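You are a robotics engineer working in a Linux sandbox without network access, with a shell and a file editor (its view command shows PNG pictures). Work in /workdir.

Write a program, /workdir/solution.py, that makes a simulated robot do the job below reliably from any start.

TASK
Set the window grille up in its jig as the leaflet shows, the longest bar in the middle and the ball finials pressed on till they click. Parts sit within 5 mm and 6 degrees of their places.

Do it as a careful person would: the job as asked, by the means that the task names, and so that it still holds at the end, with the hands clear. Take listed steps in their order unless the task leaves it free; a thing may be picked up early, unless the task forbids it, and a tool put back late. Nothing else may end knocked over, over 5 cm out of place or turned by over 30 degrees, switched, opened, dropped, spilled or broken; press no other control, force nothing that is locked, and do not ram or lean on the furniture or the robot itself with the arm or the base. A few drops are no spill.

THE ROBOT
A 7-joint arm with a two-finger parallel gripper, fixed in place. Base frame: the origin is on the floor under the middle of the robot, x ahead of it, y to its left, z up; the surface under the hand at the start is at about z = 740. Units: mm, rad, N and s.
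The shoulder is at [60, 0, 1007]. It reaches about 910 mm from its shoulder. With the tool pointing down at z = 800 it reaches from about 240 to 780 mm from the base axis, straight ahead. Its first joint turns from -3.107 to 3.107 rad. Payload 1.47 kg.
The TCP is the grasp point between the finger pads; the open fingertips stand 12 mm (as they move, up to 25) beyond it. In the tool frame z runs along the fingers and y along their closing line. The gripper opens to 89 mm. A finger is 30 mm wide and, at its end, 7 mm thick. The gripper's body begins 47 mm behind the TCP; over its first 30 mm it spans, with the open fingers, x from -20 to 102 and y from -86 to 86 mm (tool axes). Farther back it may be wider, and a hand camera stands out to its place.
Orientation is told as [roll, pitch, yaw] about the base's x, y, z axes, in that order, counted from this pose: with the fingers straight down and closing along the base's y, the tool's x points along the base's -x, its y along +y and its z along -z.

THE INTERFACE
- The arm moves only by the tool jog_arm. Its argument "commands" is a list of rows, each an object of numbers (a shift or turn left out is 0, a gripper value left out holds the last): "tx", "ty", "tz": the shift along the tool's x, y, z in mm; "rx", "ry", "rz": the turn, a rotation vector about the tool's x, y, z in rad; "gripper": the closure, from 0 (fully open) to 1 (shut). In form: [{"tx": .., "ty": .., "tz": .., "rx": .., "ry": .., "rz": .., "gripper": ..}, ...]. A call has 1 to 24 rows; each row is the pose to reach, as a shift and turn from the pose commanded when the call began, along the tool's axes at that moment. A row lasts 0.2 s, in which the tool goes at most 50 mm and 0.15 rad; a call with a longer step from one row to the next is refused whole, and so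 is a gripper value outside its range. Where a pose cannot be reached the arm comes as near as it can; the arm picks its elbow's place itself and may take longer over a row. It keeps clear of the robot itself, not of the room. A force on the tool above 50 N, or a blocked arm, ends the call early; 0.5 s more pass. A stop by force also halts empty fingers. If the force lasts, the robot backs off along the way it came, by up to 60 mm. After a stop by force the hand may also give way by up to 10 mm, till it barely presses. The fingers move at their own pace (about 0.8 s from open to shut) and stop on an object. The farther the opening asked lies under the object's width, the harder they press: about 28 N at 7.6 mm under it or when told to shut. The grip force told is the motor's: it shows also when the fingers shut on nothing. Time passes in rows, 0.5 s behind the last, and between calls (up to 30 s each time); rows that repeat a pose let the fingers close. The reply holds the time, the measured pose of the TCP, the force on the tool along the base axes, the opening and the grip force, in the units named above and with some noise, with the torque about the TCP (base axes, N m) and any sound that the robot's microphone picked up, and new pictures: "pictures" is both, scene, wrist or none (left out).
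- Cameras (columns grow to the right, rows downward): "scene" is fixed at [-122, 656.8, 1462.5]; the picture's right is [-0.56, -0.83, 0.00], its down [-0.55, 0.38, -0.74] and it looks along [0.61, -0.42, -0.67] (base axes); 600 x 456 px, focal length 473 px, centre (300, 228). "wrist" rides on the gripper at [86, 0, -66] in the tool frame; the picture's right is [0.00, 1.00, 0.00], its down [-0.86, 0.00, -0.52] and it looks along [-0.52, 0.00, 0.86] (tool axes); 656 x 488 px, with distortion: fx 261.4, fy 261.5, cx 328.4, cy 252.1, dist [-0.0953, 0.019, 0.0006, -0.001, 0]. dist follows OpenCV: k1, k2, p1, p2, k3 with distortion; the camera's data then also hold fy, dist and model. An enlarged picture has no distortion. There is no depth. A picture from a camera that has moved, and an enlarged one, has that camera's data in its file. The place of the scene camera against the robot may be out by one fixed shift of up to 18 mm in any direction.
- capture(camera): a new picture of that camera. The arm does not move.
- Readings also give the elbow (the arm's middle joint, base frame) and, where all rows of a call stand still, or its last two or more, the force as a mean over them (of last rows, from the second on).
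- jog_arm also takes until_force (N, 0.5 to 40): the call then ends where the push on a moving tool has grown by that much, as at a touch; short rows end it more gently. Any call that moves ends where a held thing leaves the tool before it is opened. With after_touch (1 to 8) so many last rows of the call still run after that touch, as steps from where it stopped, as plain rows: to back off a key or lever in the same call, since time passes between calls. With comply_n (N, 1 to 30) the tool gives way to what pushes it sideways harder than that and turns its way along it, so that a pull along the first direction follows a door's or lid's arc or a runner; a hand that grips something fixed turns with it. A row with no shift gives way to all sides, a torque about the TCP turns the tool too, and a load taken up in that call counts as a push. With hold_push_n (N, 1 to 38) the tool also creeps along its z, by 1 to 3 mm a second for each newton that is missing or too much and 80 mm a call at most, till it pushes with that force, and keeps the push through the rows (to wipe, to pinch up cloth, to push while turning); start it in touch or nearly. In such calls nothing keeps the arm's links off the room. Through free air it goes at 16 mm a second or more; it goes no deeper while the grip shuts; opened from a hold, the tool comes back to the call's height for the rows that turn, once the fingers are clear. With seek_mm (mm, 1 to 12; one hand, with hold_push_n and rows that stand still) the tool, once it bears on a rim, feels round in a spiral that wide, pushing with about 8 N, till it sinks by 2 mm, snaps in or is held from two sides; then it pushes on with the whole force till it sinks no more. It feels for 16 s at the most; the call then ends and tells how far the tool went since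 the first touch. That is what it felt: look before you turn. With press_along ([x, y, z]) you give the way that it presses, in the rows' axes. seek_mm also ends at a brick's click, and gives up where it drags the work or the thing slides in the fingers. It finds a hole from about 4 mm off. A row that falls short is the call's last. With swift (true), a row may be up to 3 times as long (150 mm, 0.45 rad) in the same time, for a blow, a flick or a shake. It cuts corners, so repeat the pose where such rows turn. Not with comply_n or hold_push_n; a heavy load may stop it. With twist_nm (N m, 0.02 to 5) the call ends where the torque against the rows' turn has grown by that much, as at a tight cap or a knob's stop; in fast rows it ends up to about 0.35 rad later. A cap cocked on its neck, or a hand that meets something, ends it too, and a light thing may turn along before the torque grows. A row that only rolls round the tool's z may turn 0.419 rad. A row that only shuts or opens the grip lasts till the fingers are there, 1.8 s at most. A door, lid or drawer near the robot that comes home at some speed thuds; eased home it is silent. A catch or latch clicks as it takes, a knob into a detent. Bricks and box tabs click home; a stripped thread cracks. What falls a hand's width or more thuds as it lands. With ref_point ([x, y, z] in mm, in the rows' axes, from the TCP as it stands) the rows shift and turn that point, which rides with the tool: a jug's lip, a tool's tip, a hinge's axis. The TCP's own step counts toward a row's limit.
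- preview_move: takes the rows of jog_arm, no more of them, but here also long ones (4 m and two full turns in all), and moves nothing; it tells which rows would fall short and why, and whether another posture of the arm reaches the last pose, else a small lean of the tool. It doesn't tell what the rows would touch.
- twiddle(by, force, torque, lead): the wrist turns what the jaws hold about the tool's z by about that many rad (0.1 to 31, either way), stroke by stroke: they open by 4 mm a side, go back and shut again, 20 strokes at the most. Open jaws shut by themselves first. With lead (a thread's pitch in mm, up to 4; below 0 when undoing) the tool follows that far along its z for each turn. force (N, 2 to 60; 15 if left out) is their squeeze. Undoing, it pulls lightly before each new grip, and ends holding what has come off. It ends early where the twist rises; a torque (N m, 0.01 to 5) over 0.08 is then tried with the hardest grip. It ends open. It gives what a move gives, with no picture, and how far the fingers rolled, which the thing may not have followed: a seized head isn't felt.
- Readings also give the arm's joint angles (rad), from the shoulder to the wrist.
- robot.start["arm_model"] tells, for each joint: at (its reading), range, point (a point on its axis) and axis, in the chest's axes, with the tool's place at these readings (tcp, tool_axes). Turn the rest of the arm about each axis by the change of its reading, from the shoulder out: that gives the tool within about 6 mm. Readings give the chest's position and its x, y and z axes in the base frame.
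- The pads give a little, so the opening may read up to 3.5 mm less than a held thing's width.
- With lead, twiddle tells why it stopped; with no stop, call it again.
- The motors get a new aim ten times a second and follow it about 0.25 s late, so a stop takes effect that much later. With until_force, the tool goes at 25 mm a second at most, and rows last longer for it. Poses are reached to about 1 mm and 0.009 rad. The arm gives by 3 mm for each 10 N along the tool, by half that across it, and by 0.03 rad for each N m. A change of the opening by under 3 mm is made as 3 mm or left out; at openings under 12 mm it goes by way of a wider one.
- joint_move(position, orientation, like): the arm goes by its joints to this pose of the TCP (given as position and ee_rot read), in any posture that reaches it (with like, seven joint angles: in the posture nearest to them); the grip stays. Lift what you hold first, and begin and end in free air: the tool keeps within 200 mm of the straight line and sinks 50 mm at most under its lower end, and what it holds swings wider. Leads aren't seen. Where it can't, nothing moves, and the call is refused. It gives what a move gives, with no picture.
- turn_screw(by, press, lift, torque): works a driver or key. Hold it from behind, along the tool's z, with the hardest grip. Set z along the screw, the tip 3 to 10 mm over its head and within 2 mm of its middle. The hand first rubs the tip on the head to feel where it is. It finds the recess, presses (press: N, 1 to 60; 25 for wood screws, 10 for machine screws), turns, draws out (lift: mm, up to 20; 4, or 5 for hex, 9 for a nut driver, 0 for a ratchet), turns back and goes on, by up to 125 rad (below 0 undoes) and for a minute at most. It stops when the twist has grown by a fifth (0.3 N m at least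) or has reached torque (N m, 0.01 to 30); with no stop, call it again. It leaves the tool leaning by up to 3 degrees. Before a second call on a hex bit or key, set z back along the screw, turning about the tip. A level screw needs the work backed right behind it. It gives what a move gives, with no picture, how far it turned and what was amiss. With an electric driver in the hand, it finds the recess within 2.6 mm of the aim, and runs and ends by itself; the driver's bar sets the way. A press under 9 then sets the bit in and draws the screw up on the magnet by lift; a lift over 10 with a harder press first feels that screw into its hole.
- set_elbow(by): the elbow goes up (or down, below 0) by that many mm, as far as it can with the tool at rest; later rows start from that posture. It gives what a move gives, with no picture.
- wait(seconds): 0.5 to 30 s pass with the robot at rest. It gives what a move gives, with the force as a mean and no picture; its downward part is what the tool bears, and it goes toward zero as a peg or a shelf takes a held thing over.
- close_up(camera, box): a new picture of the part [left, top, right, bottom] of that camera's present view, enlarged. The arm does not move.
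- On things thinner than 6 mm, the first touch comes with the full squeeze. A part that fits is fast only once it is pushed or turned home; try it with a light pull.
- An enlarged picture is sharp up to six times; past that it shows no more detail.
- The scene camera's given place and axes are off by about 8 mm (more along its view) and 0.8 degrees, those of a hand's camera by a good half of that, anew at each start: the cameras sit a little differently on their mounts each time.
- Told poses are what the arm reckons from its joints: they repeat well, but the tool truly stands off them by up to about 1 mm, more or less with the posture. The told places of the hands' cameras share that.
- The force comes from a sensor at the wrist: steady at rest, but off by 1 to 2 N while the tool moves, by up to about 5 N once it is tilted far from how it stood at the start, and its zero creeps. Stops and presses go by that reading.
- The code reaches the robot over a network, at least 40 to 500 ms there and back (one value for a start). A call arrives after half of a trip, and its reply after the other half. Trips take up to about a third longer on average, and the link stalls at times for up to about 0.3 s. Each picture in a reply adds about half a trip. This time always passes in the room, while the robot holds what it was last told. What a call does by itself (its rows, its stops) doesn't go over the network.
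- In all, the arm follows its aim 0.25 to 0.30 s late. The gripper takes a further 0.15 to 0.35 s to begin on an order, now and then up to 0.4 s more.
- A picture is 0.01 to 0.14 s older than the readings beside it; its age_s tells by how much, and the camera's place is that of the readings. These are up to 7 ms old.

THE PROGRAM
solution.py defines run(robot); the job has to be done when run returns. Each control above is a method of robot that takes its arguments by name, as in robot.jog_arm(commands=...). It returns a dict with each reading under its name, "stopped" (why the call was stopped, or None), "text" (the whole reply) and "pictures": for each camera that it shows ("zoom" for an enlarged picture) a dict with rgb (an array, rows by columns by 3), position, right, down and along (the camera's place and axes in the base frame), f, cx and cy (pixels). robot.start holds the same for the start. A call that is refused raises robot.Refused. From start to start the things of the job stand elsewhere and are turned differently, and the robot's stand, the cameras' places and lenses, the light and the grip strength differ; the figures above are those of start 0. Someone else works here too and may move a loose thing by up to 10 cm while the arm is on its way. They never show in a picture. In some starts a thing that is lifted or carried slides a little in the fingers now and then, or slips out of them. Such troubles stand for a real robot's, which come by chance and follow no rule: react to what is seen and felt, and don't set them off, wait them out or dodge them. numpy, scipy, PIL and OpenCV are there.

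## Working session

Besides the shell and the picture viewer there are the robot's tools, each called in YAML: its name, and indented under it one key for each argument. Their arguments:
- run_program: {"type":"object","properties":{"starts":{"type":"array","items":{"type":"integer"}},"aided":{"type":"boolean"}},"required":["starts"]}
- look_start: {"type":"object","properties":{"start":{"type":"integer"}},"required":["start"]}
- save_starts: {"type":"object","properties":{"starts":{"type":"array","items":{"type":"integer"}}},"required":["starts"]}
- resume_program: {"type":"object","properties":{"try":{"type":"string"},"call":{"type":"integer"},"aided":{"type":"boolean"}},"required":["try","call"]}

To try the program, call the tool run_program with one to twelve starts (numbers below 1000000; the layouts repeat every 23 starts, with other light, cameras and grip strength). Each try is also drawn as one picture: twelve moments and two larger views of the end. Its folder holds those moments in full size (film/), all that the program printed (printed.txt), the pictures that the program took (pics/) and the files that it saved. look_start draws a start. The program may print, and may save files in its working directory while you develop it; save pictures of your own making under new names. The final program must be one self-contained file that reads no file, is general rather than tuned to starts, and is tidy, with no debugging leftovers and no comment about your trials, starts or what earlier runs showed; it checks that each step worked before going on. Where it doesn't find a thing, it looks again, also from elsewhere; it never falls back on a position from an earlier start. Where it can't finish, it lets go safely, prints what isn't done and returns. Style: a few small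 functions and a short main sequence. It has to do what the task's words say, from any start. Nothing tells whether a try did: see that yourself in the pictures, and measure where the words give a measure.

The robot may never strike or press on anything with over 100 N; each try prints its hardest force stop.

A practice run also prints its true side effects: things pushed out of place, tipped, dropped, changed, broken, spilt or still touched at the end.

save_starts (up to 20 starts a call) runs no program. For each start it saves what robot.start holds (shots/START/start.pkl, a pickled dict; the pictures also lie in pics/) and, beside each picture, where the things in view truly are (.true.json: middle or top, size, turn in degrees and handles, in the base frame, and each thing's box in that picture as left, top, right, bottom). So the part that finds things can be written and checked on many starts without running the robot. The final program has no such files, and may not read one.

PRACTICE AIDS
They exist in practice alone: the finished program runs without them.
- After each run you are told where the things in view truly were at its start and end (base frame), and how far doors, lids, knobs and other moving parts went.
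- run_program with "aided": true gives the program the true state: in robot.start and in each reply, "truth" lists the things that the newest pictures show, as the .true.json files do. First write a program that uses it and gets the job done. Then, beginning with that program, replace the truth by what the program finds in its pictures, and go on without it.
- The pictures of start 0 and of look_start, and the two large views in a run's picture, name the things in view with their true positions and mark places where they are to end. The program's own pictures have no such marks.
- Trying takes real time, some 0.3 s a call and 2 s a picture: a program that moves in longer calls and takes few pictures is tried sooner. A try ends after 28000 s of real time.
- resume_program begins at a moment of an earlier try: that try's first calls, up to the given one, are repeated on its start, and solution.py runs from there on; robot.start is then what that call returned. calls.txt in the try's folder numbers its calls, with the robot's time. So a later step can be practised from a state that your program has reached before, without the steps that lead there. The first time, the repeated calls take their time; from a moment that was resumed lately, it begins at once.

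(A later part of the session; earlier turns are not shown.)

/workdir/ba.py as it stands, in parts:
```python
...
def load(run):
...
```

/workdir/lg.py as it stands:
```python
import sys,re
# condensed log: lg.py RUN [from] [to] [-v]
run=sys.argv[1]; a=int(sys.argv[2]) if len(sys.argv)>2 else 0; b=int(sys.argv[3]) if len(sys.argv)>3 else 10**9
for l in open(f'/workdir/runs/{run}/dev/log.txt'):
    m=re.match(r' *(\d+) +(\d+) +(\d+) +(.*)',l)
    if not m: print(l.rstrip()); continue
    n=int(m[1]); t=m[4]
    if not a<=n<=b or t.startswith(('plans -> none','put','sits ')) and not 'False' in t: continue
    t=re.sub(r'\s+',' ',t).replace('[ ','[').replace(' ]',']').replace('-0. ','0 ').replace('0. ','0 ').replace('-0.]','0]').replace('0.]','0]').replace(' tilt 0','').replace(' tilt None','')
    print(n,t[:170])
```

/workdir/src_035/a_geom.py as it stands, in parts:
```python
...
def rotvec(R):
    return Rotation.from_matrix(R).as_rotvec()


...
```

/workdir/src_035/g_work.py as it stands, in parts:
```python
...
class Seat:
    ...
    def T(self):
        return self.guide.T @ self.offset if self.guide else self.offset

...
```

```bash
cd /workdir && python lg.py 035_start46 1395 1680 | cut -c1-190
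```

```text
1398 fit#177 rail m=0.66 d=[-0.3 0 -0.8] r=[-0.1 -0.1 0] 
1406 hold#178 m=72/71/71/70/69/31/26 d=[-0.5 0.3 0.1] r=[0 -0.2 -0.1] op=22.0 
1406 take -> op 22.0 held [-18.7 -0.4 22.1]
1408 trail 20 rows 4.8s off 0.5 op 22.0
1409 loaded swing 0.10 op 22.0
1412 hold#179 m=64/62/63/62/60/32/34 d=[0.2 0.1 0.6] r=[0 -0.1 -0.1] op=22.0 
1415 hold#180 m=62/61/61/61/60/30/34 d=[-0.4 0 0.2] r=[0 -0.1 0] op=22.0 
1417 lower [23.1 -0.4 189.3] yaw 0 tilt -10
1419 lower -> True [22.8 -1.5 189.3] F [0 -1.5 0.2]
1429 fit#181 rail m=0.67 d=[2.2 2.7 1.5] r=[-1.3 1.3 -0.1] 
1429 fit#182 rail m=0.52 d=[3. 3.5 0.4] r=[0 0 0] 
1429 install ==== finial [-114.2 -1.1 207.6]
1429 plans -> 45 best 1.3 held [-5.7 0 19.2]
1429 take finial [-106.7 189.1 30.4] yaw 14 tilt 38
1438 fit#183 finial m=0.66 d=[-2.4 0.5 0.1] r=[0 0 -1.7] 
1441 ~ jog_arm row 14: F changed by as z 767.7 F [-0.3, -0.9, -0.1] op 32.0
1441 TROUBLE in take the fingers do not get round the finial
1441 recover 
1444 review 250
1444 examine finial [-97.6 192.4 11.9]
1456 credit 0.59 up 0.12
1456 fit#184 finial m=0.49 d=[0 0 0] r=[0 0 0] 
1456 examine -> True
1456 examine finial [-317.8 178.6 11.6]
1470 credit 0.59 up 0.15
1470 fit#185 finial m=0.49 d=[0 0 0] r=[0 0 0] 
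1470 examine -> True
1470 examine finial [-295.4 75.7 11.2]
1482 credit 0.58 up 0.12
1482 fit#186 finial m=0.46 d=[0 0 0] r=[0 0 0] 
1482 examine -> True
1482 examine finial [25. 182.4 12.1]
1497 credit 0.58 up 0.08
1497 fit#187 finial m=0.48 d=[0 0 0] r=[0 0 0] 
1497 examine -> True
1497 find_urgent -> []
1497 plans -> 45 best 1.5 held [-5.7 0 19.2]
1497 take finial [-106.8 189.3 30.6] yaw 12 tilt 39
1506 fit#188 finial m=0.66 d=[-2.2 0.4 0.3] r=[-0.1 -0.2 -0.3] 
1509 ~ jog_arm row 14: F changed by as z 767.7 F [-0.3, -0.8, 0.1] op 32.0
1509 TROUBLE in take the fingers do not get round the finial
1509 recover 
1512 review 250
1512 examine finial [-97.4 192.4 12.1]
1524 credit 0.54 up 0.13
1524 fit#189 finial m=0.43 d=[0 0 -0.1] r=[0 0 0] 
1524 examine -> True
1524 examine finial [-317.7 178.7 12.]
1538 credit 0.65 up 0.12
1538 fit#190 finial m=0.61 d=[0 0 0] r=[0 0 0] 
1538 examine -> True
1538 examine finial [-295.6 75.6 11.2]
1550 credit 0.58 up 0.11
1550 fit#191 finial m=0.46 d=[0 0 0] r=[0 0 0] 
1550 examine -> True
1550 examine finial [24.8 182.5 12.6]
1565 credit 0.62 up 0.10
1565 fit#192 finial m=0.58 d=[0 0 0] r=[0 0 0] 
1565 examine -> True
1565 find_urgent -> []
1565 plans -> 43 best 2.1 held [-7.1 0 18.4]
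1565 take finial [-108.4 189. 29.7] yaw 13 tilt 48
1574 fit#193 finial m=0.61 d=[-3.1 1.1 0.5] r=[0 -0.1 -1.1] 
1577 ~ jog_arm row 14: F changed by as z 766.3 F [-0.4, -0.9, -0.1] op 32.0
1582 hold#194 m=70/71/71/71/70/40/31 d=[0.3 0.1 -0.4] r=[0.3 0.3 -0.2] op=22.0 
1582 take -> op 22.0 held [-9.1 -0.3 20.1]
1586 trail 49 rows 12.0s off 0.6 op 22.0
1587 loaded swing 0.29 op 22.0
1590 hold#195 m=67/68/68/67/23/33/30 d=[-0.1 -0.1 -0.3] r=[0 -0.1 0] op=22.0 
1593 hold#196 m=69/69/69/69/26/29/27 d=[0.1 0 0] r=[-0.1 0.2 0.1] op=22.0 
1593 fit#197 short bar m=0.65 d=[0.9 0.1 0] r=[-0.1 0.4 0] 
1595 lower [-130.8 7.8 220.9] yaw 150 tilt -34
1596 lower -> True [-130.4 7.2 219.8] F [-0.8 -0.2 0.4]
1600 ~ jog_arm None heard: snap z 953.5 F [-1.8, -0.4, 12.5] op 22.0
1601 press -> True
1609 fit#198 finial m=0.68 d=[0.8 -0.9 0.4] r=[1.1 -0.4 0] 
1609 fit#199 finial m=0.69 d=[1.1 -0.4 0] r=[0 0 0] 
1609 install ==== finial [116.4 0.7 207.6]
1609 plans -> 23 best 1.5 held [-2.2 0 18.5]
1609 take finial [26.2 178. 30.3] yaw 105 tilt 21
1614 fit#200 finial m=0.62 d=[0 -0.9 0] r=[0.4 -0.2 0] 
1617 ~ jog_arm row 14: F changed by as z 767.7 F [-0.2, -0.7, 0.2] op 31.5
1617 TROUBLE in take the fingers do not get round the finial
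1617 recover 
1620 review 250
1620 examine finial [24.4 183. 12.2]
1636 credit 0.59 up 0.08
1636 fit#201 finial m=0.48 d=[0 0 0] r=[0 0 0] 
1636 examine -> True
1636 find_urgent -> []
1636 plans -> 22 best 2.2 held [-3.9 0 19.3]
1636 take finial [26.8 175.9 30.8] yaw 105 tilt 31
1641 fit#202 finial m=0.65 d=[-0.3 -1.4 0.1] r=[0.3 -0.2 -0.3] 
1644 ~ jog_arm row 14: F changed by as z 768.3 F [-0.5, -0.3, 0.2] op 32.0
1644 TROUBLE in take the fingers do not get round the finial
1644 recover 
1647 review 250
1647 examine finial [24.3 183.6 12.4]
1663 credit 0.54 up 0.07
1663 fit#203 finial m=0.46 d=[0 0 0] r=[0 0 0] 
1663 examine -> True
1663 find_urgent -> []
1663 plans -> 22 best 2.3 held [-3.9 0 19.3]
1663 take finial [27. 175.8 30.6] yaw 106 tilt 32
1668 fit#204 finial m=0.63 d=[-0.1 -1.5 0.4] r=[0.6 -0.4 -1.] 
1671 ~ jog_arm row 14: F changed by as z 768.2 F [0.1, -0.1, -0.2] op 32.5
1671 TROUBLE in take the fingers do not get round the finial
1671 recover 
1674 review inf
1674 examine finial [-435.6 114.6 12.6]
```

```bash
cd /workdir && cat src/e_spot.py
```

```text
# ---------------------------------------------------------------- spotting things in several pictures

class Hull:
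    """How far the views agree that a colour fills the points of a region, from -1 to 1."""

    def __init__(self, views, weights, colour, wood, low, high, cell):
        self.views, self.region, self.images, self.levels = views, (low, high, cell), [], {}
        for view, weight in zip(views, weights):
            likeness = view.likeness(colour, wood)
            self.images.append(np.int16(1000 * np.dstack([np.minimum(likeness, 1.5 * likeness) * weight, weight])))

    def level(self, z):
        if z not in self.levels:
            total = sum(np.float32(view.onto(image, *self.region, z)) for view, image in zip(self.views, self.images))
            self.levels[z] = np.maximum(total[..., 0] / np.maximum(total[..., 1], 1000), -1)
        return self.levels[z]


@functools.cache
def stencil(kind, rest):
    """Points in a thing and points around it as it rests on the bench, on a few levels."""
    T, gap = kind.rests[rest], 1.6 * kind.cell
    if kind is LEAFLET:
        rises, across = np.arange(0, 200, 18), np.arange(-195, 200, 30)
        front, sides = grid([-10, -18, -26], across, [0]), grid([0], [-240, -225, 225, 240], rises)
        return apply(T, grid([0], across, rises)).round(), np.r_[front, apply(T, sides)].round()
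    skin = apply(T, kind.shape.skin)
    low, high = skin.min(0), skin.max(0)
    bottom = max(low[2], JIG_TOP * (high[2] > 100))
    heights = np.arange(3 * ((high[2] - 1) // 3), bottom, -3 * np.ceil((high[2] - bottom) / 24))
    points = grid(*(np.arange(low[k] - 2 * gap, high[k] + 2 * gap, kind.cell / 3) for k in (0, 1)),
                  np.r_[heights[0] + 9 * np.arange(1, 3), heights])
    points = np.random.default_rng(0).permutation(points)[:60000]
    solid = kind.shape.holds(apply(inverse(T), points))
    away = cKDTree(skin).query(points, distance_upper_bound=2 * gap)[0]
    return points[solid][:160], points[~solid & (away > gap) & (away < 2 * gap)][:160]


def spot(kind, hull, height, allowed):
    """Scores and poses for things of this kind in their rests; allowed tells at which places they can be."""
    low, _, cell = hull.region
    found = []
    for rest, T in enumerate(kind.rests):
        inner, outer = stencil(kind, rest)
        points = np.r_[inner, outer]
        heights, storey = np.unique(points[:, 2], return_inverse=True)
        radii = np.linalg.norm(points[:, :2], axis=1)
        pad, core = int(radii.max() / cell) + 2, radii[:len(inner)].argmin()
        volume = np.pad([hull.level(height + z) for z in heights], ((0, 0), (pad, pad), (pad, pad)))
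        near = np.ones((2 * int(max(radii[core], kind.shape.size / 16) / cell + 1) + 1,) * 2)
        cells = np.argwhere(cv2.dilate(hull.level(height + inner[core, 2]), near) > 0.2)
        cells = cells[allowed(low + cells * cell)]
        starts = (cells + pad) @ [volume.shape[2], 1]
        yaws = np.linspace(0, 360, int(4 * radii.max() / cell), endpoint=False)
        scores = np.zeros((len(yaws), len(cells)), 'f4')
        for yaw, score in zip(yaws, scores):
            x, y, _ = np.round(apply(turn('z', yaw), points) / cell).astype(int).T
            steps = (storey * volume.shape[1] + x) * volume.shape[2] + y
            likely = volume.ravel()[steps[:20, None] + starts].mean(0) > 0.1
            values = volume.ravel()[steps[:, None] + starts[likely]]
            score[likely] = values[:len(inner)].mean(0) - values[len(inner):].clip(0).mean(0)
        found += [(score - 0.03 * rest, shift(*low + at * cell, height) @ turn('z', yaws[k]) @ T)
                  for score, k, at in zip(scores.max(0), scores.argmax(0), cells) if score > 0.1]
    return found


def rummage(kind, hull, height, allowed):
    """Like spot, for a part that may lie at any slant: draws poses at random and improves the best of them."""
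    luck, shape, (low, _, cell) = np.random.default_rng(0), kind.shape, hull.region
    levels = [hull.level(height + z) for z in np.arange(0, shape.size + 50, cell)]
    volume, corner = np.pad(np.dstack(levels), 1, constant_values=-1), np.r_[low, height] - cell
    filled = corner + cell * np.argwhere(volume > 0.5)
    filled = filled[allowed(filled[:, :2])]
    if not len(filled):
        return []
    centre, extent = (shape.low + shape.high) / 2, shape.high - shape.low
    cloud = luck.uniform(shape.low - 4 * cell, shape.high + 4 * cell, (6000, 3))
    solid, away = shape.holds(cloud), shape.tree.query(cloud)[0] / cell
    inner, outer = cloud[solid] - centre, cloud[~solid & (away > 1.6) & (away < 3.2)] - centre
    play = np.r_[6 / np.linalg.norm(extent * (1 - np.eye(3)), axis=1), np.sqrt(extent) / 3]

    def score(poses, count):
        cells = np.round((apply(poses, np.r_[inner[:count], outer[:count]]) - corner) / cell).astype(int)
        values = volume[tuple(cells.clip(0, np.array(volume.shape) - 1).T)]
        return values[:count].mean(0) - values[count:].clip(0).mean(0)

    poses = pose(Rotation.from_quat(luck.normal(size=(40000, 4))).as_matrix(), luck.choice(filled, 40000))
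    poses = poses @ pose(p=-luck.choice(inner, 40000))
    poses = poses[np.argsort(-np.concatenate([score(batch, 20) for batch in np.split(poses, 20)]))[:250]]
    scores = score(poses, 70)
    for wild in np.geomspace(2.5, 0.3, 300):
        jolts = luck.normal(0, wild * play, (len(poses), 6))
        tries = poses @ pose(matrix(jolts[:, :3]), jolts[:, 3:])
        better = (values := score(tries, 70)) > scores
        poses[better], scores[better] = tries[better], values[better]
    return list(zip(scores, poses @ shift(*-centre)))


def clash(a, b):
    """Whether two things would take up the same room."""
    if np.linalg.norm(a.place - b.place) > a.shape.size + b.shape.size:
        return False
    points = apply(inverse(b.T), a.points[:200])
    margin = 2 * a.kind.cell
    return np.mean(b.shape.tree.query(points, distance_upper_bound=margin)[0] < margin) > 0.3


class Bench:
    """What is known of the workplace: the bench itself, and the things that are fixed, loose or mounted."""

    def __init__(self, views, height):
        sheet = ((250, -400), (700, 600), 6, height)
        tints = np.concatenate([v.onto(v.tint, *sheet)[v.onto(v.uncovered(), *sheet) > 0.99] for v in views])
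        self.wood = np.median(tints[np.abs(tints - np.median(tints, 0))[:, 0] < 0.12], 0)
        self.mount, self.height = np.eye(4), height
        self.fixtures, self.loose, self.mounted, self.mistakes = [], [], [], []
        self.find_top(views)

    @property
    def things(self):
        return self.fixtures + self.loose + self.mounted

    def terrain(self, more=(), without=()):
        return Terrain([thing for thing in self.things + list(more) if thing not in without], self.height)

    def hazards(self, *more):
        """The terrain with all that may be there though it is not known to be."""
        unsure = any(self.missing(kind) for kind in BARS)
        racks = [Thing(GRILLE, thing.T) for thing in self.fixtures if thing.kind is BAR_RACK and unsure]
        return self.terrain([*more, *racks, *self.mistakes[-4:]])

    def around(self, thing):
        return [other for other in self.things if other is not thing]

    def gauge(self, views):
        """Finds out how the camera sits on the hand and where exactly the bench's top is."""
        self.mount, self.height = calibrate(views, self.wood, self.height)
        for view in views:
            view.T = view.told @ self.mount
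        self.find_top(views)

    def find_top(self, views):
        """Maps how far each place lies inside the bench's edge."""
        weights = [view.uncovered() * self.sharpness(view) for view in views]
        hull = Hull(views, weights, 'wood', self.wood, MAP_LOW, MAP_HIGH, 5.0)
        wood = cv2.medianBlur((hull.level(self.height) > 0.15).astype('u1'), 7)
        wood = cv2.morphologyEx(wood, cv2.MORPH_OPEN, cv2.getStructuringElement(cv2.MORPH_ELLIPSE, (11, 11)))
        outlines = cv2.findContours(wood, cv2.RETR_EXTERNAL, cv2.CHAIN_APPROX_SIMPLE)[0]
        if not outlines:
            raise Trouble('no bench is to be seen')
        corners = cv2.boxPoints(cv2.minAreaRect(max(outlines, key=cv2.contourArea))).round().astype('i4')
        self.top = 5 * cv2.distanceTransform(cv2.fillConvexPoly(0 * wood, corners, 1), cv2.DIST_L2, 5)

    def sharpness(self, view):
        return np.minimum(500 ** 2 / ((view.floor_points(self.height) - view.eye) ** 2).sum(2), 1).astype('f4')

    def cells(self, places):
        cells = np.clip(np.round((places[..., :2] - MAP_LOW) / 5), 0, np.array(self.top.shape) - 1).astype(int)
        return cells[..., 0], cells[..., 1]

    def inset(self, places):
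        return self.top[self.cells(places)]

    def dismiss(self, thing):
        """Strikes off a thing that turned out not to be there."""
        (self.loose if thing.kind.grips else self.fixtures).remove(thing)
        self.mistakes.append(thing)

    def free_rests(self, kind, shoulder):
        """Ways for a part to lie on the clearest patches of the bench that are not behind the jig, best first."""
        free, rests = (self.top > 0).astype('u1'), []
        for thing in self.things:
            for far in (1, 1.15, 1.3, 1.45) if thing.kind is JIG else [1]:
                free[self.cells(shoulder + (thing.points - shoulder) * far)] = 0
        room = (5 * cv2.distanceTransform(free, cv2.DIST_L2, 5)).clip(0, 90)
        places = np.insert(MAP_LOW + 20 * np.argwhere(free[::4, ::4]), 2, self.height, 1)
        for T, yaw in itertools.product([T for T in kind.rests if Thing(kind, T).foot[2] < 1], range(0, 360, 30)):
            part = Thing(kind, turn('z', yaw) @ shift(*-Thing(kind, T).middle[:2]) @ T)
            clear = room[self.cells(places[:, None] + part.points[:60])].min(1)
            merit = clear - ((np.linalg.norm((places - shoulder)[:, :2], axis=1) - 480) / 22) ** 2 - 1e3 * (clear < 15)
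            for _ in range(3):
                best = merit.argmax()
                rests.append((merit[best], Thing(kind, shift(*places[best]) @ part.T)))
                merit[np.linalg.norm(places - places[best], axis=1) < 100] = -np.inf
        return [rest for merit, rest in sorted(rests, key=lambda entry: -entry[0]) if merit > -100]

    def hindrance(self, thing, way, terrain):
        """How near a thing comes to the others and to the bench's edge as it is shifted this way."""
        depths = terrain.depths(thing.points + 3 * UP + np.linspace(way / 4, way, 4)[:, None])
        return (depths > 0).mean((0, 1)) @ [5, 1, 1, 1, 1] + (self.inset(thing.middle + way) < 60)

    def missing(self, kind):
        return STOCK[kind] - sum(thing.kind is kind for thing in self.things)

    def find(self, views, scene=None):
        """Looks in the views for all that is missing; round the scene of a mishap parts may lie at any slant."""
        cells = np.argwhere(self.top)
        low, high = MAP_LOW + 5 * cells.min(0), MAP_LOW + 5 * cells.max(0)
        for colour, kinds in itertools.groupby(filter(self.missing, STOCK), lambda kind: kind.colour):
            known, kinds = [thing for thing in self.things if thing.kind.colour != 'pale'], list(kinds)
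            weights = (view.uncovered(known) * self.sharpness(view)
                       * (colour == 'paper' or self.inset(view.floor_points(self.height)) > 5) for view in views)
            hull = Hull(views, weights, colour, self.wood, low, high, min(kind.cell for kind in kinds))
            for kind in kinds:
                (self.loose if kind.grips else self.fixtures).extend(self.best(kind, hull, scene))
            del hull
            self.leave_out_leaflet()

    def leave_out_leaflet(self):
        """Strikes the patch under and behind the leaflet off the map of the bench."""
        patch = grid(np.arange(-10, 400, 3), np.arange(-240, 240, 3), [0])
        for leaflet in (thing for thing in self.fixtures if thing.kind is LEAFLET):
            self.top[self.cells(leaflet.place + apply(turn('z', heading(leaflet.T[:3, 2])), patch))] = 0

    def possible(self, places):
        return (self.inset(places) > 8) & (np.hypot(*places.T) < 1100)

    def best(self, kind, hull, scene):
        """The likeliest things of one kind, as many as are missing, told by their colour and then by their edges."""
        taken = [thing for thing in self.things if (thing.kind.colour == 'pale') == (kind.colour == 'pale')]
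        mistakes, count, rated = [thing for thing in self.mistakes if thing.kind is kind], self.missing(kind), []
        found = spot(kind, hull, self.height, self.possible)
        if scene is not None and kind.grips:
            slanted = rummage(kind, hull, self.height, lambda places: self.possible(places) & (
                np.linalg.norm(places - scene[:2], axis=1) < 150 + kind.shape.size))
            found += [(score - (0.1 if len(mistakes) % 2 else 0.35), T) for score, T in slanted]
        for score, T in sorted(found, key=lambda entry: -entry[0]):
            thing = Thing(kind, T)
            if len(rated) == count + 2 + len(mistakes) or (score < 0.25 and kind.grips):
                break
            if not any(clash(thing, other) for other in taken):
                taken.append(Thing(kind, T))
                yaw = min(25, np.degrees(2.6 * kind.cell / kind.shape.size))
                views = sorted(hull.views, key=lambda view: view.remoteness(thing))[:5]
                match = fit(thing, views, self.things, (0.7 * kind.cell, 0.7 * kind.cell, 1.5), (0.5, 0.5, yaw))
                rated.append((score + match - 0.25 * sum(clash(thing, other) for other in mistakes), thing))
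        return [thing for _, thing in sorted(rated, key=lambda entry: -entry[0])[:count]]
```

```bash
cd /workdir && export OMP_NUM_THREADS=1 && cat > t80.py <<'E'
from lib import *
import os
for run in sorted(glob.glob('runs/03[345]_start*')):
    ss=sorted(glob.glob(run+'/dev/s[0-9]*.pkl'))
    if not ss: continue
    b=pickle.load(open(ss[0],'rb')); e=pickle.load(open(ss[-1],'rb'))
    fx={k:T for k,T,_ in b['fixtures']}
    fin=[T[2,3] for k,T,_ in b['loose'] if k=='finial']
    print(run[5:], 'h %.1f'%b['height'], ' '.join('%s %.1f'%(k[:6],T[2,3]) for k,T in fx.items() if k!='leaflet'), 'fin', np.round(fin,1), 'mount', b['mount'][:3,3].round(1), np.degrees(rotvec(b['mount'][:3,:3])).round(2))
E
python t80.py; cat src/d_vision.py
```

```text
033_start20 h 740.6 jig 740.7 rail r 740.3 ring c 742.1 peg bo 741.5 bar ra 741.4 fin [751.5 752.  752.1 751.5 752.2] mount [ 0.9  0.9 -8. ] [-0.01 -0.02  0.38]
033_start38 h 738.8 jig 739.1 rail r 739.4 ring c 740.7 peg bo 739.7 bar ra 739.9 fin [750.8 762.9 750.6 750.7 750.9] mount [-0.2  4.9  1.1] [ 0.21 -0.29 -0.21]
033_start39 h 741.4 jig 741.2 rail r 741.4 ring c 742.3 peg bo 743.1 bar ra 742.1 fin [753.1 753.4 752.9 753.  751.9] mount [-4.9  5.4  5.6] [-0.15  0.44  0.05]
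033_start40 h 739.5 jig 739.8 rail r 738.9 ring c 741.0 peg bo 740.2 bar ra 740.4 fin [750.3 750.8 763.1 750.8 774.5] mount [-1.2  2.1  3.3] [ 0.09  0.09 -0.58]
033_start41 h 740.7 jig 741.0 rail r 741.1 ring c 741.6 peg bo 741.6 bar ra 741.4 fin [751.7 751.6 751.6 751.6 751.6] mount [ 1.2 -6.2  3.9] [-0.05 -0.03 -0.15]
033_start42 h 739.2 jig 739.3 rail r 739.1 ring c 740.5 peg bo 739.6 bar ra 740.4 fin [750.2 749.8 749.9 749.8 749.9] mount [2.3 0.9 5.3] [ 0.26  0.07 -0.5 ]
033_start43 h 739.7 jig 739.8 rail r 739.4 ring c 740.8 peg bo 741.2 bar ra 740.5 fin [750.8 749.8 750.6 750.9 750.8] mount [-3.7 -2.9  3.9] [-0.48  0.06 -0.26]
033_start44 h 739.9 jig 740.2 rail r 739.4 ring c 741.5 peg bo 740.6 bar ra 740.6 fin [750.7 750.3 750.2 750.7 750.4] mount [ 0.  -0.2 -3.5] [-0.29 -0.29  0.31]
034_start42 h 739.6 jig 739.4 rail r 739.7 ring c 740.6 peg bo 740.4 bar ra 740.6 fin [749.5 749.6 750.1 749.9 750.2] mount [2.4 0.9 5. ] [ 0.26  0.06 -0.47]
034_start45 h 742.7 jig 742.1 rail r 741.8 ring c 743.2 peg bo 743.3 bar ra 743.5 fin [754.8 754.2 755.1 755.4 778.4] mount [2.9 2.7 2.1] [ 0.04 -0.16 -0.1 ]
034_start47 h 738.8 jig 739.3 rail r 738.7 ring c 740.0 peg bo 740.2 bar ra 739.9 fin [749.8 749.4 749.4 749.5 761.9] mount [ 1.6 -0.1  3.5] [-0.28 -0.52  0.02]
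034_start48 h 739.4 jig 739.6 rail r 739.5 ring c 740.8 peg bo 740.5 bar ra 740.5 fin [750.6 751.  750.6 750.6 751.1] mount [ 5.1 -3.2 15.4] [-0.26  0.13 -0.28]
034_start49 h 738.7 jig 738.7 rail r 737.6 ring c 740.2 peg bo 739.3 bar ra 739.8 fin [749.5 761.7 748.8 773.4] mount [ 0.7  5.4 -1.9] [ 0.16 -0.27  0.22]
034_start50 h 739.4 jig 739.6 rail r 739.1 ring c 741.2 peg bo 740.4 bar ra 740.1 fin [750.9 751.1 751.9 751.5 751.3] mount [-1.1  3.   4.2] [-0.14  0.34 -0.03]
034_start51 h 740.4 jig 740.5 rail r 740.5 ring c 741.2 peg bo 741.7 bar ra 741.3 fin [750.9 750.5 750.5 750.9 774.7] mount [ 1.4 -4.2 -6. ] [-0.42 -0.13  0.13]
034_start52 h 738.7 jig 738.8 rail r 738.8 ring c 740.1 peg bo 739.4 bar ra 739.9 fin [750.7 749.7 750.2 751.2 749.6] mount [ 1.1 -3.  13.3] [-0.32  0.    0.06]
034_start53 h 739.8 jig 740.2 rail r 739.8 ring c 741.2 peg bo 740.9 bar ra 740.8 fin [750.  751.4 751.7 751.7 751.8] mount [-0.8  2.8 -0.1] [ 0.01 -0.33  0.45]
035_start46 h 735.6 jig 735.3 rail r 734.2 ring c 736.8 peg bo 736.5 bar ra 736.1 fin [746.7 746.6 745.5 746.  746.7] mount [-1.5  0.4  8.6] [-0.07 -0.03  0.37]
035_start53 h 740.3 jig 740.8 rail r 740.2 ring c 741.4 peg bo 741.3 bar ra 740.7 fin [751.4 751.3 751.5 751.5 751.3] mount [-0.8  2.7 -0.6] [-0.   -0.34  0.46]
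035_start54 h 739.7 jig 740.2 rail r 739.3 ring c 741.0 peg bo 740.9 bar ra 740.8 fin [763.  750.5 750.5 750.  750.4] mount [5.5 0.2 3.7] [-0.27  0.19  0.25]
035_start55 h 739.9 jig 740.2 rail r 739.8 ring c 741.4 peg bo 740.7 bar ra 741.6 fin [749.4 748.8 748.8 750.3 750.4] mount [-9.1 -2.  -0.9] [0.04 0.37 0.08]
035_start56 h 739.3 jig 739.4 rail r 738.5 ring c 740.7 peg bo 740.3 bar ra 739.4 fin [749.5 748.4 750.2 750.1 750.1] mount [ 5.3 -3.2 -1.4] [ 0.23  0.14 -0.03]
035_start57 h 739.6 jig 739.5 rail r 739.7 ring c 740.4 peg bo 740.6 bar ra 740.1 fin [751.3 751.1 750.8 751.  750.7] mount [4.7 2.  3. ] [ 0.16 -0.26 -0.52]
035_start58 h 739.2 jig 739.4 rail r 739.0 ring c 740.5 peg bo 740.2 bar ra 740.5 fin [750.7 750.8 750.5 750.5 750.1] mount [-1.  -2.1 -2.4] [-0.46 -0.2   0.14]
035_start59 h 738.9 jig 739.5 rail r 739.3 ring c 739.9 peg bo 740.1 bar ra 740.0 fin [750.3 750.2 750.2 750.7 750.2] mount [ 4.5 -3.1  1.2] [0.01 0.01 0.22]


# ---------------------------------------------------------------- pictures

CONTRAST = np.array([[0.4, 0.4, 0.2], [1.2, 0.0, -1.2]], 'f4').T


def lens(picture):
    return np.array([[picture['f'], 0, picture['cx'] - 0.5], [0, picture.get('fy', picture['f']), picture['cy'] - 0.5],
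                     [0, 0, 1]])


def camera_pose(picture):
    return pose(matrix(rotvec(np.array([picture[axis] for axis in ('right', 'down', 'along')]).T)), picture['position'])


class View:
    """A picture of the wrist camera, rid of its distortion; mount is the camera's true pose against the told one."""

    def __init__(self, picture, tool, opening, mount=np.eye(4)):
        self.f, self.K, self.raw = picture['f'], lens(picture), picture['rgb']
        if 'dist' in picture:
            self.K[:2, 2] *= 1.08
            maps = cv2.initUndistortRectifyMap(lens(picture), np.array(picture['dist']), None, self.K,
                                               [int(1.08 * side) for side in self.raw.shape[1::-1]], cv2.CV_32FC1)
            self.raw = cv2.remap(self.raw, *maps, cv2.INTER_CUBIC, borderMode=cv2.BORDER_REPLICATE)
        self.told = camera_pose(picture)
        self.hand, self.T = (gripper(round(opening), False), tool), self.told @ mount

    @property
    def rgb(self):
        return cv2.GaussianBlur(self.raw.astype('f4'), (0, 0), 0.7)

    @property
    def eye(self):
        return self.T[:3, 3]

    @property
    def tint(self):
        """Each pixel's warmth and yellowness."""
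        return np.log(self.rgb + 4) @ np.array([[1, 0, -1], [-0.6, 1, -0.4]], 'f4').T

    def carried(self, tool):
        """The same picture as if the hand had taken it at this pose."""
        view = copy.copy(self)
        view.hand, view.T = (self.hand[0], tool), tool @ inverse(self.hand[1]) @ self.T
        return view

    def project(self, points):
        seen = apply(inverse(self.T), points) @ self.K.T
        return np.clip(seen[..., :2] / np.maximum(seen[..., 2:], 1e-3), -2e4, 2e4).astype('f4')

    def shows(self, points, border=4):
        pixels = self.project(points)
        return ((pixels > border) & (pixels < np.array(self.raw.shape[1::-1]) - border)).all(-1)

    def remoteness(self, thing):
        """The distance to the thing, made greater as far as it is out of sight."""
        points = thing.points[:40]
        seen = self.shows(points) & ~hidden(points, self.eye, [self.hand])
        return np.linalg.norm(points - self.eye, axis=1).mean() / (seen.mean() + 0.01)

    def onto(self, image, low, high, cell, z):
        """The image as it falls on a rectangle at the level z; rows run along x and columns along y."""
        plane = np.array([[0, cell, low[0]], [cell, 0, low[1]], [0, 0, z], [0, 0, 1]])
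        size = [int((b - a) / cell) for a, b in zip(low, high)][::-1]
        return cv2.warpPerspective(image, self.K @ inverse(self.T)[:3] @ plane, size,
                                   flags=cv2.INTER_LINEAR | cv2.WARP_INVERSE_MAP)

    def floor_points(self, z):
        """Where each pixel's line of sight meets the level z."""
        way = grid(*map(np.arange, self.raw.shape[:2]), [1])[:, [1, 0, 2]] @ (self.T[:3, :3] @ np.linalg.inv(self.K)).T
        return (self.eye + way * (self.eye[2] - z) / np.maximum(-way[:, 2:], 1e-3)).reshape(self.raw.shape)

    def uncovered(self, things=()):
        """1 where the picture shows neither the hand nor one of these things."""
        mask = np.ones(self.raw.shape[:2], 'f4')
        for shape, T in [self.hand] + [(thing.shape, thing.T) for thing in things]:
            for skin in shape.skins:
                points = apply(T, skin[::1 + len(skin) // 2000])
                pixels = self.project(points[(points - self.eye) @ self.T[:3, 2] > 15])
                if len(pixels):
                    cv2.fillConvexPoly(mask, cv2.convexHull(pixels.round().astype('i4')), 0)
        return cv2.erode(mask, np.ones((3, 3)))

    def likeness(self, colour, wood):
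        """From -1 to 1, how much each pixel has that colour; wood is the tint of the bench."""
        warm, yellow = (self.tint - wood).astype('f4').transpose(2, 0, 1)
        grey = self.rgb.mean(2) + 4
        woody = np.minimum(0.14 - np.abs(warm - 0.02), 0.002 * (grey - 30)) / 0.04
        steel = (-warm - 0.15) / 0.08
        if colour == 'iron':
            small = cv2.resize(grey.clip(1, 255).astype('u1'), None, fx=260 / self.f, fy=260 / self.f)
            around = cv2.resize(cv2.medianBlur(small, 91), grey.T.shape)
            value = np.maximum(steel, (np.log(around / grey) - 0.33) / 0.15)
        elif colour == 'paper':
            white = np.minimum((-warm - 0.1) / 0.05, (grey / np.median(np.r_[grey[woody > 0], 99]) - 1.15) / 0.1)
            value = cv2.morphologyEx(white, cv2.MORPH_CLOSE, np.ones((25, 25)))
        elif colour == 'pale':
            pale, bare = yellow + 0.01 * np.log(grey), (woody > 0) * self.uncovered()
            around = cv2.blur(pale * bare, (121, 121)) / (cv2.blur(bare, (121, 121)) + 1e-6)
            value = cv2.GaussianBlur((pale - around) * bare, (0, 0), 1.2) / 0.025
        else:
            value = {'wood': woody, 'steel': steel, 'brass': (warm + 8 * yellow - 0.52) / 0.2}[colour]
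        return np.clip(value, -1, 1).astype('f4')


def calibrate(views, wood, height):
    """The camera's mount and the bench's height that make the marks on the bench coincide in all views."""
    marks, pairs = [], []
    for view in views:
        sheet = (view.eye[:2] - 480, view.eye[:2] + 480, 1.5, height)
        bare = cv2.blur(view.likeness('wood', wood), (15, 15)) * cv2.erode(view.uncovered(), np.ones((41, 41))) > 0.7
        found, looks = cv2.SIFT_create(1200, contrastThreshold=0.008).detectAndCompute(
            view.onto(view.rgb.mean(2), *sheet).astype('u1'), view.onto(bare.astype('u1'), *sheet))
        if len(found) > 10:
            marks.append((view, np.array([[*sheet[0] + 1.5 * np.flip(f.pt), height] for f in found]), looks))
    for (a, at_a, looks_a), (b, at_b, looks_b) in itertools.combinations(marks, 2):
        best = cv2.BFMatcher().knnMatch(looks_a, looks_b, 2, mask=(cdist(at_a, at_b) < 40).astype('u1'))
        pairs += [[(v.told, apply(inverse(v.T), p)) for v, p in ((a, at_a[m[0].queryIdx]), (b, at_b[m[0].trainIdx]))]
                  for m in best if len(m) == 2 and m[0].distance < min(0.7 * m[1].distance, 260)]
    if len(pairs) < 200:
        raise Trouble('too few marks on the bench to gauge the camera by')
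    told, rays = (np.array([[end[k] for end in pair] for pair in pairs[::1 + len(pairs) // 4000]]) for k in (0, 1))

    def mismatch(x):
        T = told @ pose(matrix(x[3:6] / 200), x[:3])
        way = (T[..., :3, :3] @ rays[..., None])[..., 0]
        hit = T[..., :2, 3] + way[..., :2] * (height + x[6] - T[..., 2, 3:]) / way[..., 2:]
        return (hit[:, 0] - hit[:, 1]).ravel()

    x = np.zeros(7)
    for scale in (3, 0.6):
        x = least_squares(mismatch, x, loss='cauchy', f_scale=scale).x
    return pose(matrix(x[3:6] / 200), x[:3]), height + x[6]


# ---------------------------------------------------------------- fitting a thing's edges to pictures

def hidden(points, eye, solids):
    """Which of the points cannot be seen from the eye for one of the solids, given as (shape, pose)."""
    covered, shares = np.zeros(len(points), bool), np.linspace(0.02, 0.99, 30) ** 1.5
    for shape, T in solids:
        start, way = apply(inverse(T), points), unit(eye - points) @ T[:3, :3] + 1e-9
        walls = (np.array([[shape.low], [shape.high]]) - start) / way
        near, far = walls.min(0).max(1).clip(1.2), walls.max(0).min(1).clip(None, np.linalg.norm(eye - points, axis=1))
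        hit = (near < far) & ~covered
        if hit.any():
            steps = near[hit, None] + np.outer((far - near)[hit], shares)
            covered[hit] = shape.holds(start[hit, None] + way[hit, None] * steps[..., None]).any(1)
    return covered


def outline(thing, view, others, count=900):
    """Points on the edges of the thing that the view shows, and the directions across these edges."""
    rims, curves = (np.c_[apply(thing.T, e[:, :3]), e[:, 3:] @ thing.T[:3, :3].T] for e in thing.shape.edges)
    rims[:, 3:] = np.cross(rims[:, 3:], unit(rims[:, :3] - view.eye))
    grazed = np.abs((unit(curves[:, :3] - view.eye) * curves[:, 3:]).sum(1)) < 0.044
    edges = np.r_[rims[np.linalg.norm(rims[:, 3:], axis=1) > 0.15], curves[grazed]]
    edges = edges[view.shows(edges[:, :3])]
    points, across = np.hsplit(edges[::1 + len(edges) // count], 2)
    solids = [view.hand] + [(other.shape, other.T) for other in [thing, *others]]
    seen = ~hidden(points + 0.08 * across, view.eye, solids)
    return points[seen], unit(across[seen])


def edge_profiles(view, points, across, reach):
    """The edges in the picture up to reach mm to either side of each point: their offsets and their clearness."""
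    pixel = np.linalg.norm(points - view.eye, axis=1, keepdims=True) / view.f
    step = np.maximum(0.6 * pixel, reach / 24)
    along = np.cross(across, unit(points - view.eye)) * np.maximum(1.2 * pixel, 0.35)
    line, rgb = points[:, None] + (step * np.arange(-26, 27))[..., None] * across[:, None], view.rgb
    colours = sum(cv2.remap(rgb, view.project(line + k * along[:, None]), None, cv2.INTER_LINEAR,
                            borderMode=cv2.BORDER_REPLICATE) for k in (-1, 0, 1)) / 3
    slope = np.linalg.norm((colours[:, 2:] - colours[:, :-2]) @ CONTRAST, axis=2)
    left, mid, right = slope[:, :-2], slope[:, 1:-1], slope[:, 2:]
    peak = (mid > left) & (mid >= right)
    offsets = np.arange(-24, 25) + peak * 0.5 * (right - left) / np.maximum(2 * mid - left - right, 1e-6)
    return offsets * step, peak * mid ** 2 / (mid ** 2 + (2 + 3 * np.median(slope)) ** 2), pixel


def align(thing, views, others, spread, frame, moved, reach, search):
    """One linear step of a fit: the shift and turn in the frame that lay the edges on the pictures', and the match."""
    rows = []
    for view in views:
        points, across = outline(thing, view, others, 1200 // len(views))
        if len(points) > 15:
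            levers = np.c_[across @ frame[:3, :3], np.cross(points - frame[:3, 3], across) @ frame[:3, :3]]
            rows.append((levers, *edge_profiles(view, points, across, reach)))
    if not rows:
        return np.zeros(6), 0.0
    J, offsets, clear, pixel = (np.concatenate(column) for column in zip(*rows))
    x, blur, scaled = np.zeros(6), np.hypot(reach / 7, pixel), J * spread
    telling = (scaled @ np.linalg.inv(scaled.T @ scaled + 0.003 * len(J) * np.eye(6)) * scaled).sum(1)
    say = 0.5 * telling / telling.sum() + 0.5 / len(J)
    if search:
        tries = np.random.default_rng(0).normal(size=(3000, 6)) * spread * np.linspace(0, 1.3, 3000)[:, None]
        bins = np.linspace(-reach, reach, 33)
        votes = np.array([(clear * np.exp(-0.5 * ((offsets - b) / blur) ** 2)).max(1) for b in bins])
        votes[[0, -1]] = votes.mean()
        cells = np.clip(tries @ J.T / reach * 16 + 16.5, 0, 32).astype(int)
        x = tries[np.argmax(votes[cells, np.arange(len(J))] @ say - 0.004 * ((tries / spread) ** 2).sum(1))]
    for width in np.geomspace(reach / 5, 0.2, 10):
        weights = clear * np.exp(-0.5 * ((offsets - (J @ x)[:, None]) / np.hypot(width, 0.7 * pixel)) ** 2)
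        total = weights.sum(1) + 1e-9
        trust = total / (total + 0.25) * 40 / len(J) / (0.15 + 0.3 * pixel[:, 0]) ** 2
        x = np.linalg.solve(J.T * trust @ J + np.diag(spread ** -2),
                            J.T * trust @ ((weights * offsets).sum(1) / total) - moved / spread ** 2)
    return x, weights.max(1) @ say


def fit(thing, views, others, shifts, turns, frame=None):
    """Moves the thing to where the views show it, by about these shifts (mm) and turns (degrees) in the frame.

    Returns how well its edges then match, from 0 to 1.
    """
    frame = shift(*thing.middle) if frame is None else frame
    spread, moved = np.r_[shifts, np.radians(turns)] + 1e-6, np.zeros(6)
    lever = np.linalg.norm(thing.points - frame[:3, 3], axis=1).max()
    wide = np.clip(2.2 * max(max(shifts), spread[3:].max() * lever), 2.5, 30)
    for reach, search in ((wide, True), (max(wide / 3, 2), wide > 9), (1.5, False)):
        x, match = align(thing, views, others, spread, frame, moved, reach, search)
        thing.T = frame @ pose(matrix(x[3:]), x[:3]) @ inverse(frame) @ thing.T
        frame, moved = frame @ shift(*x[:3]), moved + x
    return match


def lookalikes(thing):
    """The thing's pose and those that are easily taken for it."""
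    T, ball, middle = thing.T, shift(*thing.place), shift(*thing.middle)
    if thing.kind is FINIAL:
        standing, lying = (T, ball @ TOPPLED) if T[2, 2] > 0.8 else (ball, T)
        pivots = [(ball, yaw) for yaw in range(0, 360, 30)] + [(middle, yaw) for yaw in range(90, 271, 30)]
        return [standing] + [pivot @ turn('z', yaw) @ inverse(pivot) @ lying for pivot, yaw in pivots]
    if thing.kind in BARS:
        ends = [T] + [T @ shift(z=thing.shape.low[2] - slide) @ turn('x', 180) for slide in (0, 11) if thing.fallen]
        return [end @ turn('z', yaw) for end in ends for yaw in range(0, 90, 15)]
    if not thing.kind.grips:
        return [T @ shift(x=x) for x in range(-24, 25, 8)] + [T @ shift(y=y) for y in (-10, 10)]
    return [T]


class Evidence:
    """Close views of a thing among others, and the means to tell from them where exactly it is."""

    def __init__(self, thing, views, bench):
        self.thing, self.views, self.others, self.floor = thing, views, bench.around(thing), bench.height
        self.colours = [view.likeness(thing.kind.colour, bench.wood) > 0 for view in views]

    def sight(self, guess):
        """The share of the guess that is in sight, and the share of that which has the right colour."""
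        points, solids, right = guess.points[:60], [(other.shape, other.T) for other in self.others], []
        for view, colour in zip(self.views, self.colours):
            seen = points[view.shows(points) & ~hidden(points, view.eye, solids + [view.hand])]
            right += list(colour[tuple(view.project(seen).round().astype(int).T[::-1])])
        return len(right) / len(points) / len(self.views), sum(right) / max(len(right), 1)

    def credit(self, guess, match):
        """The match, lessened as far as the part would be unseen, off colour, afloat, or in the bench or a fixture."""
        if not guess.kind.grips:
            return match
        points, (seen, right) = guess.points, self.sight(guess)
        near = [(other, apply(inverse(other.T), points)) for other in self.others
                if np.linalg.norm(other.middle - guess.middle) < (other.shape.size + guess.shape.size) / 2 + 5]
        inside = [other.shape.holds(spots + 2 * UP) for other, spots in near if not other.kind.grips]
        gaps = [other.shape.tree.query(spots, distance_upper_bound=5)[0].min() for other, spots in near]
        sunk = 0 if guess.socketed else np.any(inside + [points[:, 2] < self.floor - 3.5], 0).mean()
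        afloat = min(gaps + [guess.foot[2] - self.floor]) > 5
        return match * min(seen / 0.5, 1) * min(right / 0.35, 1) - sunk - 0.15 * afloat

    def choose(self, shifts, turns):
        """Fits the thing from each of the poses that look like its own, keeps the best and returns its match."""
        guesses = [Thing(self.thing.kind, T) for T in lookalikes(self.thing)]
        matches = [fit(guess, self.views, self.others, shifts, turns) for guess in guesses]
        best = np.argmax([self.credit(guess, match) for guess, match in zip(guesses, matches)])
        self.thing.T = guesses[best].T
        return matches[best]

    def search(self):
        """Tries poses at random round that of a part which may lie askew, and keeps one that matches clearly better."""
        luck, thing, shape = np.random.default_rng(0), self.thing, self.thing.shape
        centre, extent = shift(*(shape.low + shape.high) / 2), shape.high - shape.low
        play = np.minimum(20 / np.linalg.norm(extent * (1 - np.eye(3)), axis=1), 0.35)

        def refit(guess, scale):
            return fit(guess, self.views, self.others, (scale,) * 3, np.degrees(play) * scale / 6, guess.T @ centre)

        best = self.credit(guess := Thing(thing.kind, thing.T), refit(guess, 1)) + 0.04
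        for wild in (1.6, 0.8, 0.4) * 7:
            jolt = pose(matrix(luck.normal(0, wild * play)), luck.normal(0, 0.75 * wild * np.sqrt(extent)))
            refit(guess := Thing(thing.kind, thing.T @ centre @ jolt @ inverse(centre)), 3)
            if (value := self.credit(guess, refit(guess, 1))) > best:
                best, thing.T = value, guess.T

    def weigh(self):
        """Moves the thing to where it is seen, and tells how credible it is there."""
        thing, yaw = self.thing, min(12, 500 / self.thing.shape.size)
        rise, lean = (3, yaw / 4) if thing.kind.grips else (0.1, 0.02)
        self.choose((3, 3, rise), (lean, lean, yaw))
        if thing.kind.grips and not thing.socketed:
            self.search()
        match = self.choose((1, 1, rise / 3), (lean, lean, yaw / 2))
        singly = [fit(Thing(thing.kind, thing.T), [view], self.others, (0.8,) * 3, (0.1,) * 3) for view in self.views]
        return self.credit(thing, max(match, np.mean(singly)))
```

```bash
cd /workdir && python lg.py 035_start57 1345 1600 | cut -c1-170 | grep -v credit | head -90; ls runs/035_start57 runs/035_start57/film | head -40
```

```text
1352 fit#166 rail m=0.66 d=[0.3 0 -0.5] r=[0 0 0] 
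1360 hold#167 m=75/75/75/74/74/32/32 d=[0.2 0.1 0.1] r=[-0.1 0 0] op=22.1 
1360 take -> op 22.1 held [-18.1 0.2 23.9]
1362 ~ jog_arm row 10: the held thing l z 853.9 F [-1.0, 1.1, 0.0] op 0.0
1362 TROUBLE in put a move was cut short
1362 recover 
1366 review 250
1366 examine finial [-321. 61.8 11.3]
1376 fit#168 finial m=0.52 d=[0 0 0] r=[0 0 0] 
1376 examine -> True
1376 survey 
1424 best -> rail [794. 160 762.]
1424 examine rail [-298. -115.2 21.6]
1434 fit#169 rail m=0.33 d=[0 0 0.1] r=[-0.1 0 0] 
1434 examine -> False
1434 survey 
1482 best -> rail [795. 159. 762.]
1482 examine rail [-298.6 -115. 21.7]
1492 fit#170 rail m=0.58 d=[0 0 0] r=[0 0 0] 
1492 examine -> True
1492 find_urgent -> [('finial', '[19.5 -90.2 22.1]')]
1496 fit#171 ring m=0.68 d=[-1.2 2.1 1.6] r=[-0.1 0.1 -1.1] 
1496 fit#172 ring m=0.60 d=[-0.4 3.4 0.4] r=[0 0 -0.6] 
1499 fit#173 ring m=0.67 d=[0.1 1.5 1.6] r=[-0.1 0.1 -0.8] 
1499 fit#174 ring m=0.60 d=[0.8 2.8 0.4] r=[0 0 -0.3] 
1503 fit#175 ring m=0.71 d=[-0.9 1.6 1.7] r=[-0.1 0.1 -0.8] 
1503 fit#176 ring m=0.61 d=[-0.1 2.9 0.5] r=[0 0 -0.3] 
1507 fit#177 ring m=0.71 d=[-1.6 1.3 1.6] r=[-0.1 0.1 -0.8] 
1507 fit#178 ring m=0.61 d=[-0.9 2.6 0.4] r=[0 0 -0.3] 
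1507 blocker 
1507 TROUBLE in blocker the rail cannot be taken hold of
1507 drag [-300.2 -117.9 16.9]
1513 ~ jog_arm row 7: F changed by as m z 799.7 F [-0.4, 1.7, 1.9] op 0.0
1515 drag -> [-373.1 -62.3 56.2] yaw -165 tilt 30[-0.8 1.6 0]
1515 recover 
1518 review 250
1518 examine finial [-433.3 144.9 12.5]
1532 fit#179 finial m=0.59 d=[0 0 0] r=[0 0 0] 
1532 examine -> True
1532 examine finial [-339.5 173.4 12.2]
1546 fit#180 finial m=0.60 d=[0 0 0] r=[0 0 0] 
1546 examine -> True
1546 examine finial [-321. 61.7 11.6]
1558 fit#181 finial m=0.53 d=[0 0 0] r=[0 0 0] 
1558 examine -> True
1558 examine rail [-261.6 -128.3 16.8]
1570 weigh moved [13.9 -20.6 -1.6] 9
1570 fit#182 rail m=0.61 d=[0 0 0] r=[0 0 0] 
1570 examine -> True
1570 find_urgent -> [('finial', '[19.5 -90.2 22.1]')]
1574 fit#183 ring m=0.69 d=[-1.3 2.2 1.9] r=[0 0 -1.] 
1574 fit#184 ring m=0.57 d=[-0.4 3.8 0.5] r=[0 0 -0.5] 
1577 fit#185 ring m=0.67 d=[0.1 1.5 1.7] r=[-0.1 0.1 -0.9] 
1577 fit#186 ring m=0.60 d=[0.9 2.9 0.4] r=[0 0 -0.3] 
1581 fit#187 ring m=0.70 d=[-0.9 1.6 1.7] r=[-0.1 0.1 -0.8] 
1581 fit#188 ring m=0.61 d=[0 3.1 0.4] r=[0 0 -0.2] 
1585 fit#189 ring m=0.71 d=[-1.7 1.1 1.4] r=[0 0 -0.7] 
1585 fit#190 ring m=0.63 d=[-1. 2.1 0.4] r=[0 0 -0.3] 
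1585 blocker 
1585 TROUBLE in blocker the rail cannot be taken hold of
1585 drag [-286. -123.6 15.3]
1591 ~ jog_arm row 7: F changed by as m z 788.5 F [-1.2, 1.6, 0.9] op 0.0
1593 drag -> [-314. -103.4 47.9] yaw -165 tilt 30[-0.2 2.1 4.2]
1593 recover 
1596 review inf
1596 examine finial [-433.4 145. 12.4]
runs/035_start57:
calls.txt
dev
film
film.png
pics
printed.txt
solution.py

runs/035_start57/film:
00_0s.png
01_69s.png
02_236s.png
03_454s.png
04_771s.png
05_1177s.png
06_1614s.png
07_2444s.png
08_2853s.png
09_3332s.png
10_4099s.png
11_4722s.png
```

```bash
cd /workdir && python lg.py 035_start58 600 860 | cut -c1-170 | grep -v "credit\|examine -> True\|fit#" | head -60
```

```text
600 hold#74 m=66/55/50/49/44/47/50 d=[0 -0.2 0] r=[0 0 0] op=9.9 
602 lower [0.6 3.3 230.8] yaw -90 tilt 10
603 lower -> True [0.1 3. 231.5] F [-0.5 0.2 2.2]
612 install ==== sleeve [-115.7 -1.5 81.8]
612 plans -> 568 best 1.4 held [15.4 0 37.2]
612 take sleeve [287.9 47.1 68.9] yaw -68 tilt -32
626 hold#79 m=51/52/42/51/17/21/20 d=[-0.1 0.6 0.2] r=[-0.1 -0.2 0.1] op=20.7 
626 take -> op 20.7 held [15.5 0.6 37.6]
628 ~ jog_arm row 5: the held thing le z 877.0 F [-0.6, 0.5, -0.5] op 0.0
628 TROUBLE in put a move was cut short
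628 recover 
632 review 250
632 examine finial [57. 115.2 10.6]
647 examine ring [121.9 -72.4 7.2]
657 examine ring [253.9 -40.2 21.6]
672 weigh moved [-6.4 -10.7 0.8] 40
672 examine -> False
672 examine ring [259.7 200 22.6]
684 examine sleeve [401.5 212.4 30.1]
696 examine sleeve [442.3 -18.5 28.8]
708 survey 
751 best -> ring [436. 422. 762.]
751 best -> sleeve [367. 433. 751.]
751 examine ring [189.4 -46.2 21.9]
765 examine sleeve [246.4 -5.9 10.6]
778 find_urgent -> [('ring', '[121.8 -72.1 6.7]')]
778 plans -> 394 best 1.5 held [15.4 0 37.2]
778 take sleeve [438.4 -23.8 68.4] yaw -128 tilt -32
791 hold#89 m=53/54/54/53/53/18/22 d=[-0.1 0.5 0.3] r=[0.3 -0.2 -0.2] op=21.2 
791 take -> op 21.2 held [15.3 0.1 37.1]
794 trail 33 rows 9.0s off 0.4 op 21.2
795 loaded swing 0.28 op 21.2
798 hold#90 m=49/50/50/50/23/19/24 d=[-0.3 -0.2 -0.2] r=[0.2 0.2 -0.1] op=21.2 
801 hold#91 m=51/51/52/51/19/19/25 d=[0 0 0] r=[0.1 0.2 -0.1] op=21.2 
803 lower [-122.4 0.8 121.] yaw 165 tilt -32
806 lower -> True [-122.4 0.1 121.2] F [-1.6 -1.1 1.6]
814 install ==== sleeve [0.2 -1.5 81.3]
814 plans -> 229 best 2.2 held [24.7 0 29.8]
814 take sleeve [411.4 214.6 67.2] yaw 14 tilt -55
828 ~ jog_arm row 3: the held thing le z 873.3 F [-0.6, -0.2, -1.6] op 0.0
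829 ~ wait None heard: thud z 873.5 F [-0.6, -0.1, -1.4] op 0.0
830 hold#96 m= d=[54. 0.5 38.3] r=[-0.3 -0.2 -0.3] op=0.0 
830 TROUBLE in take the sleeve has slipped out
830 recover 
834 review 250
834 examine ring [259.7 200 23.]
845 examine rail [553.3 38.5 2.8]
857 survey 
```

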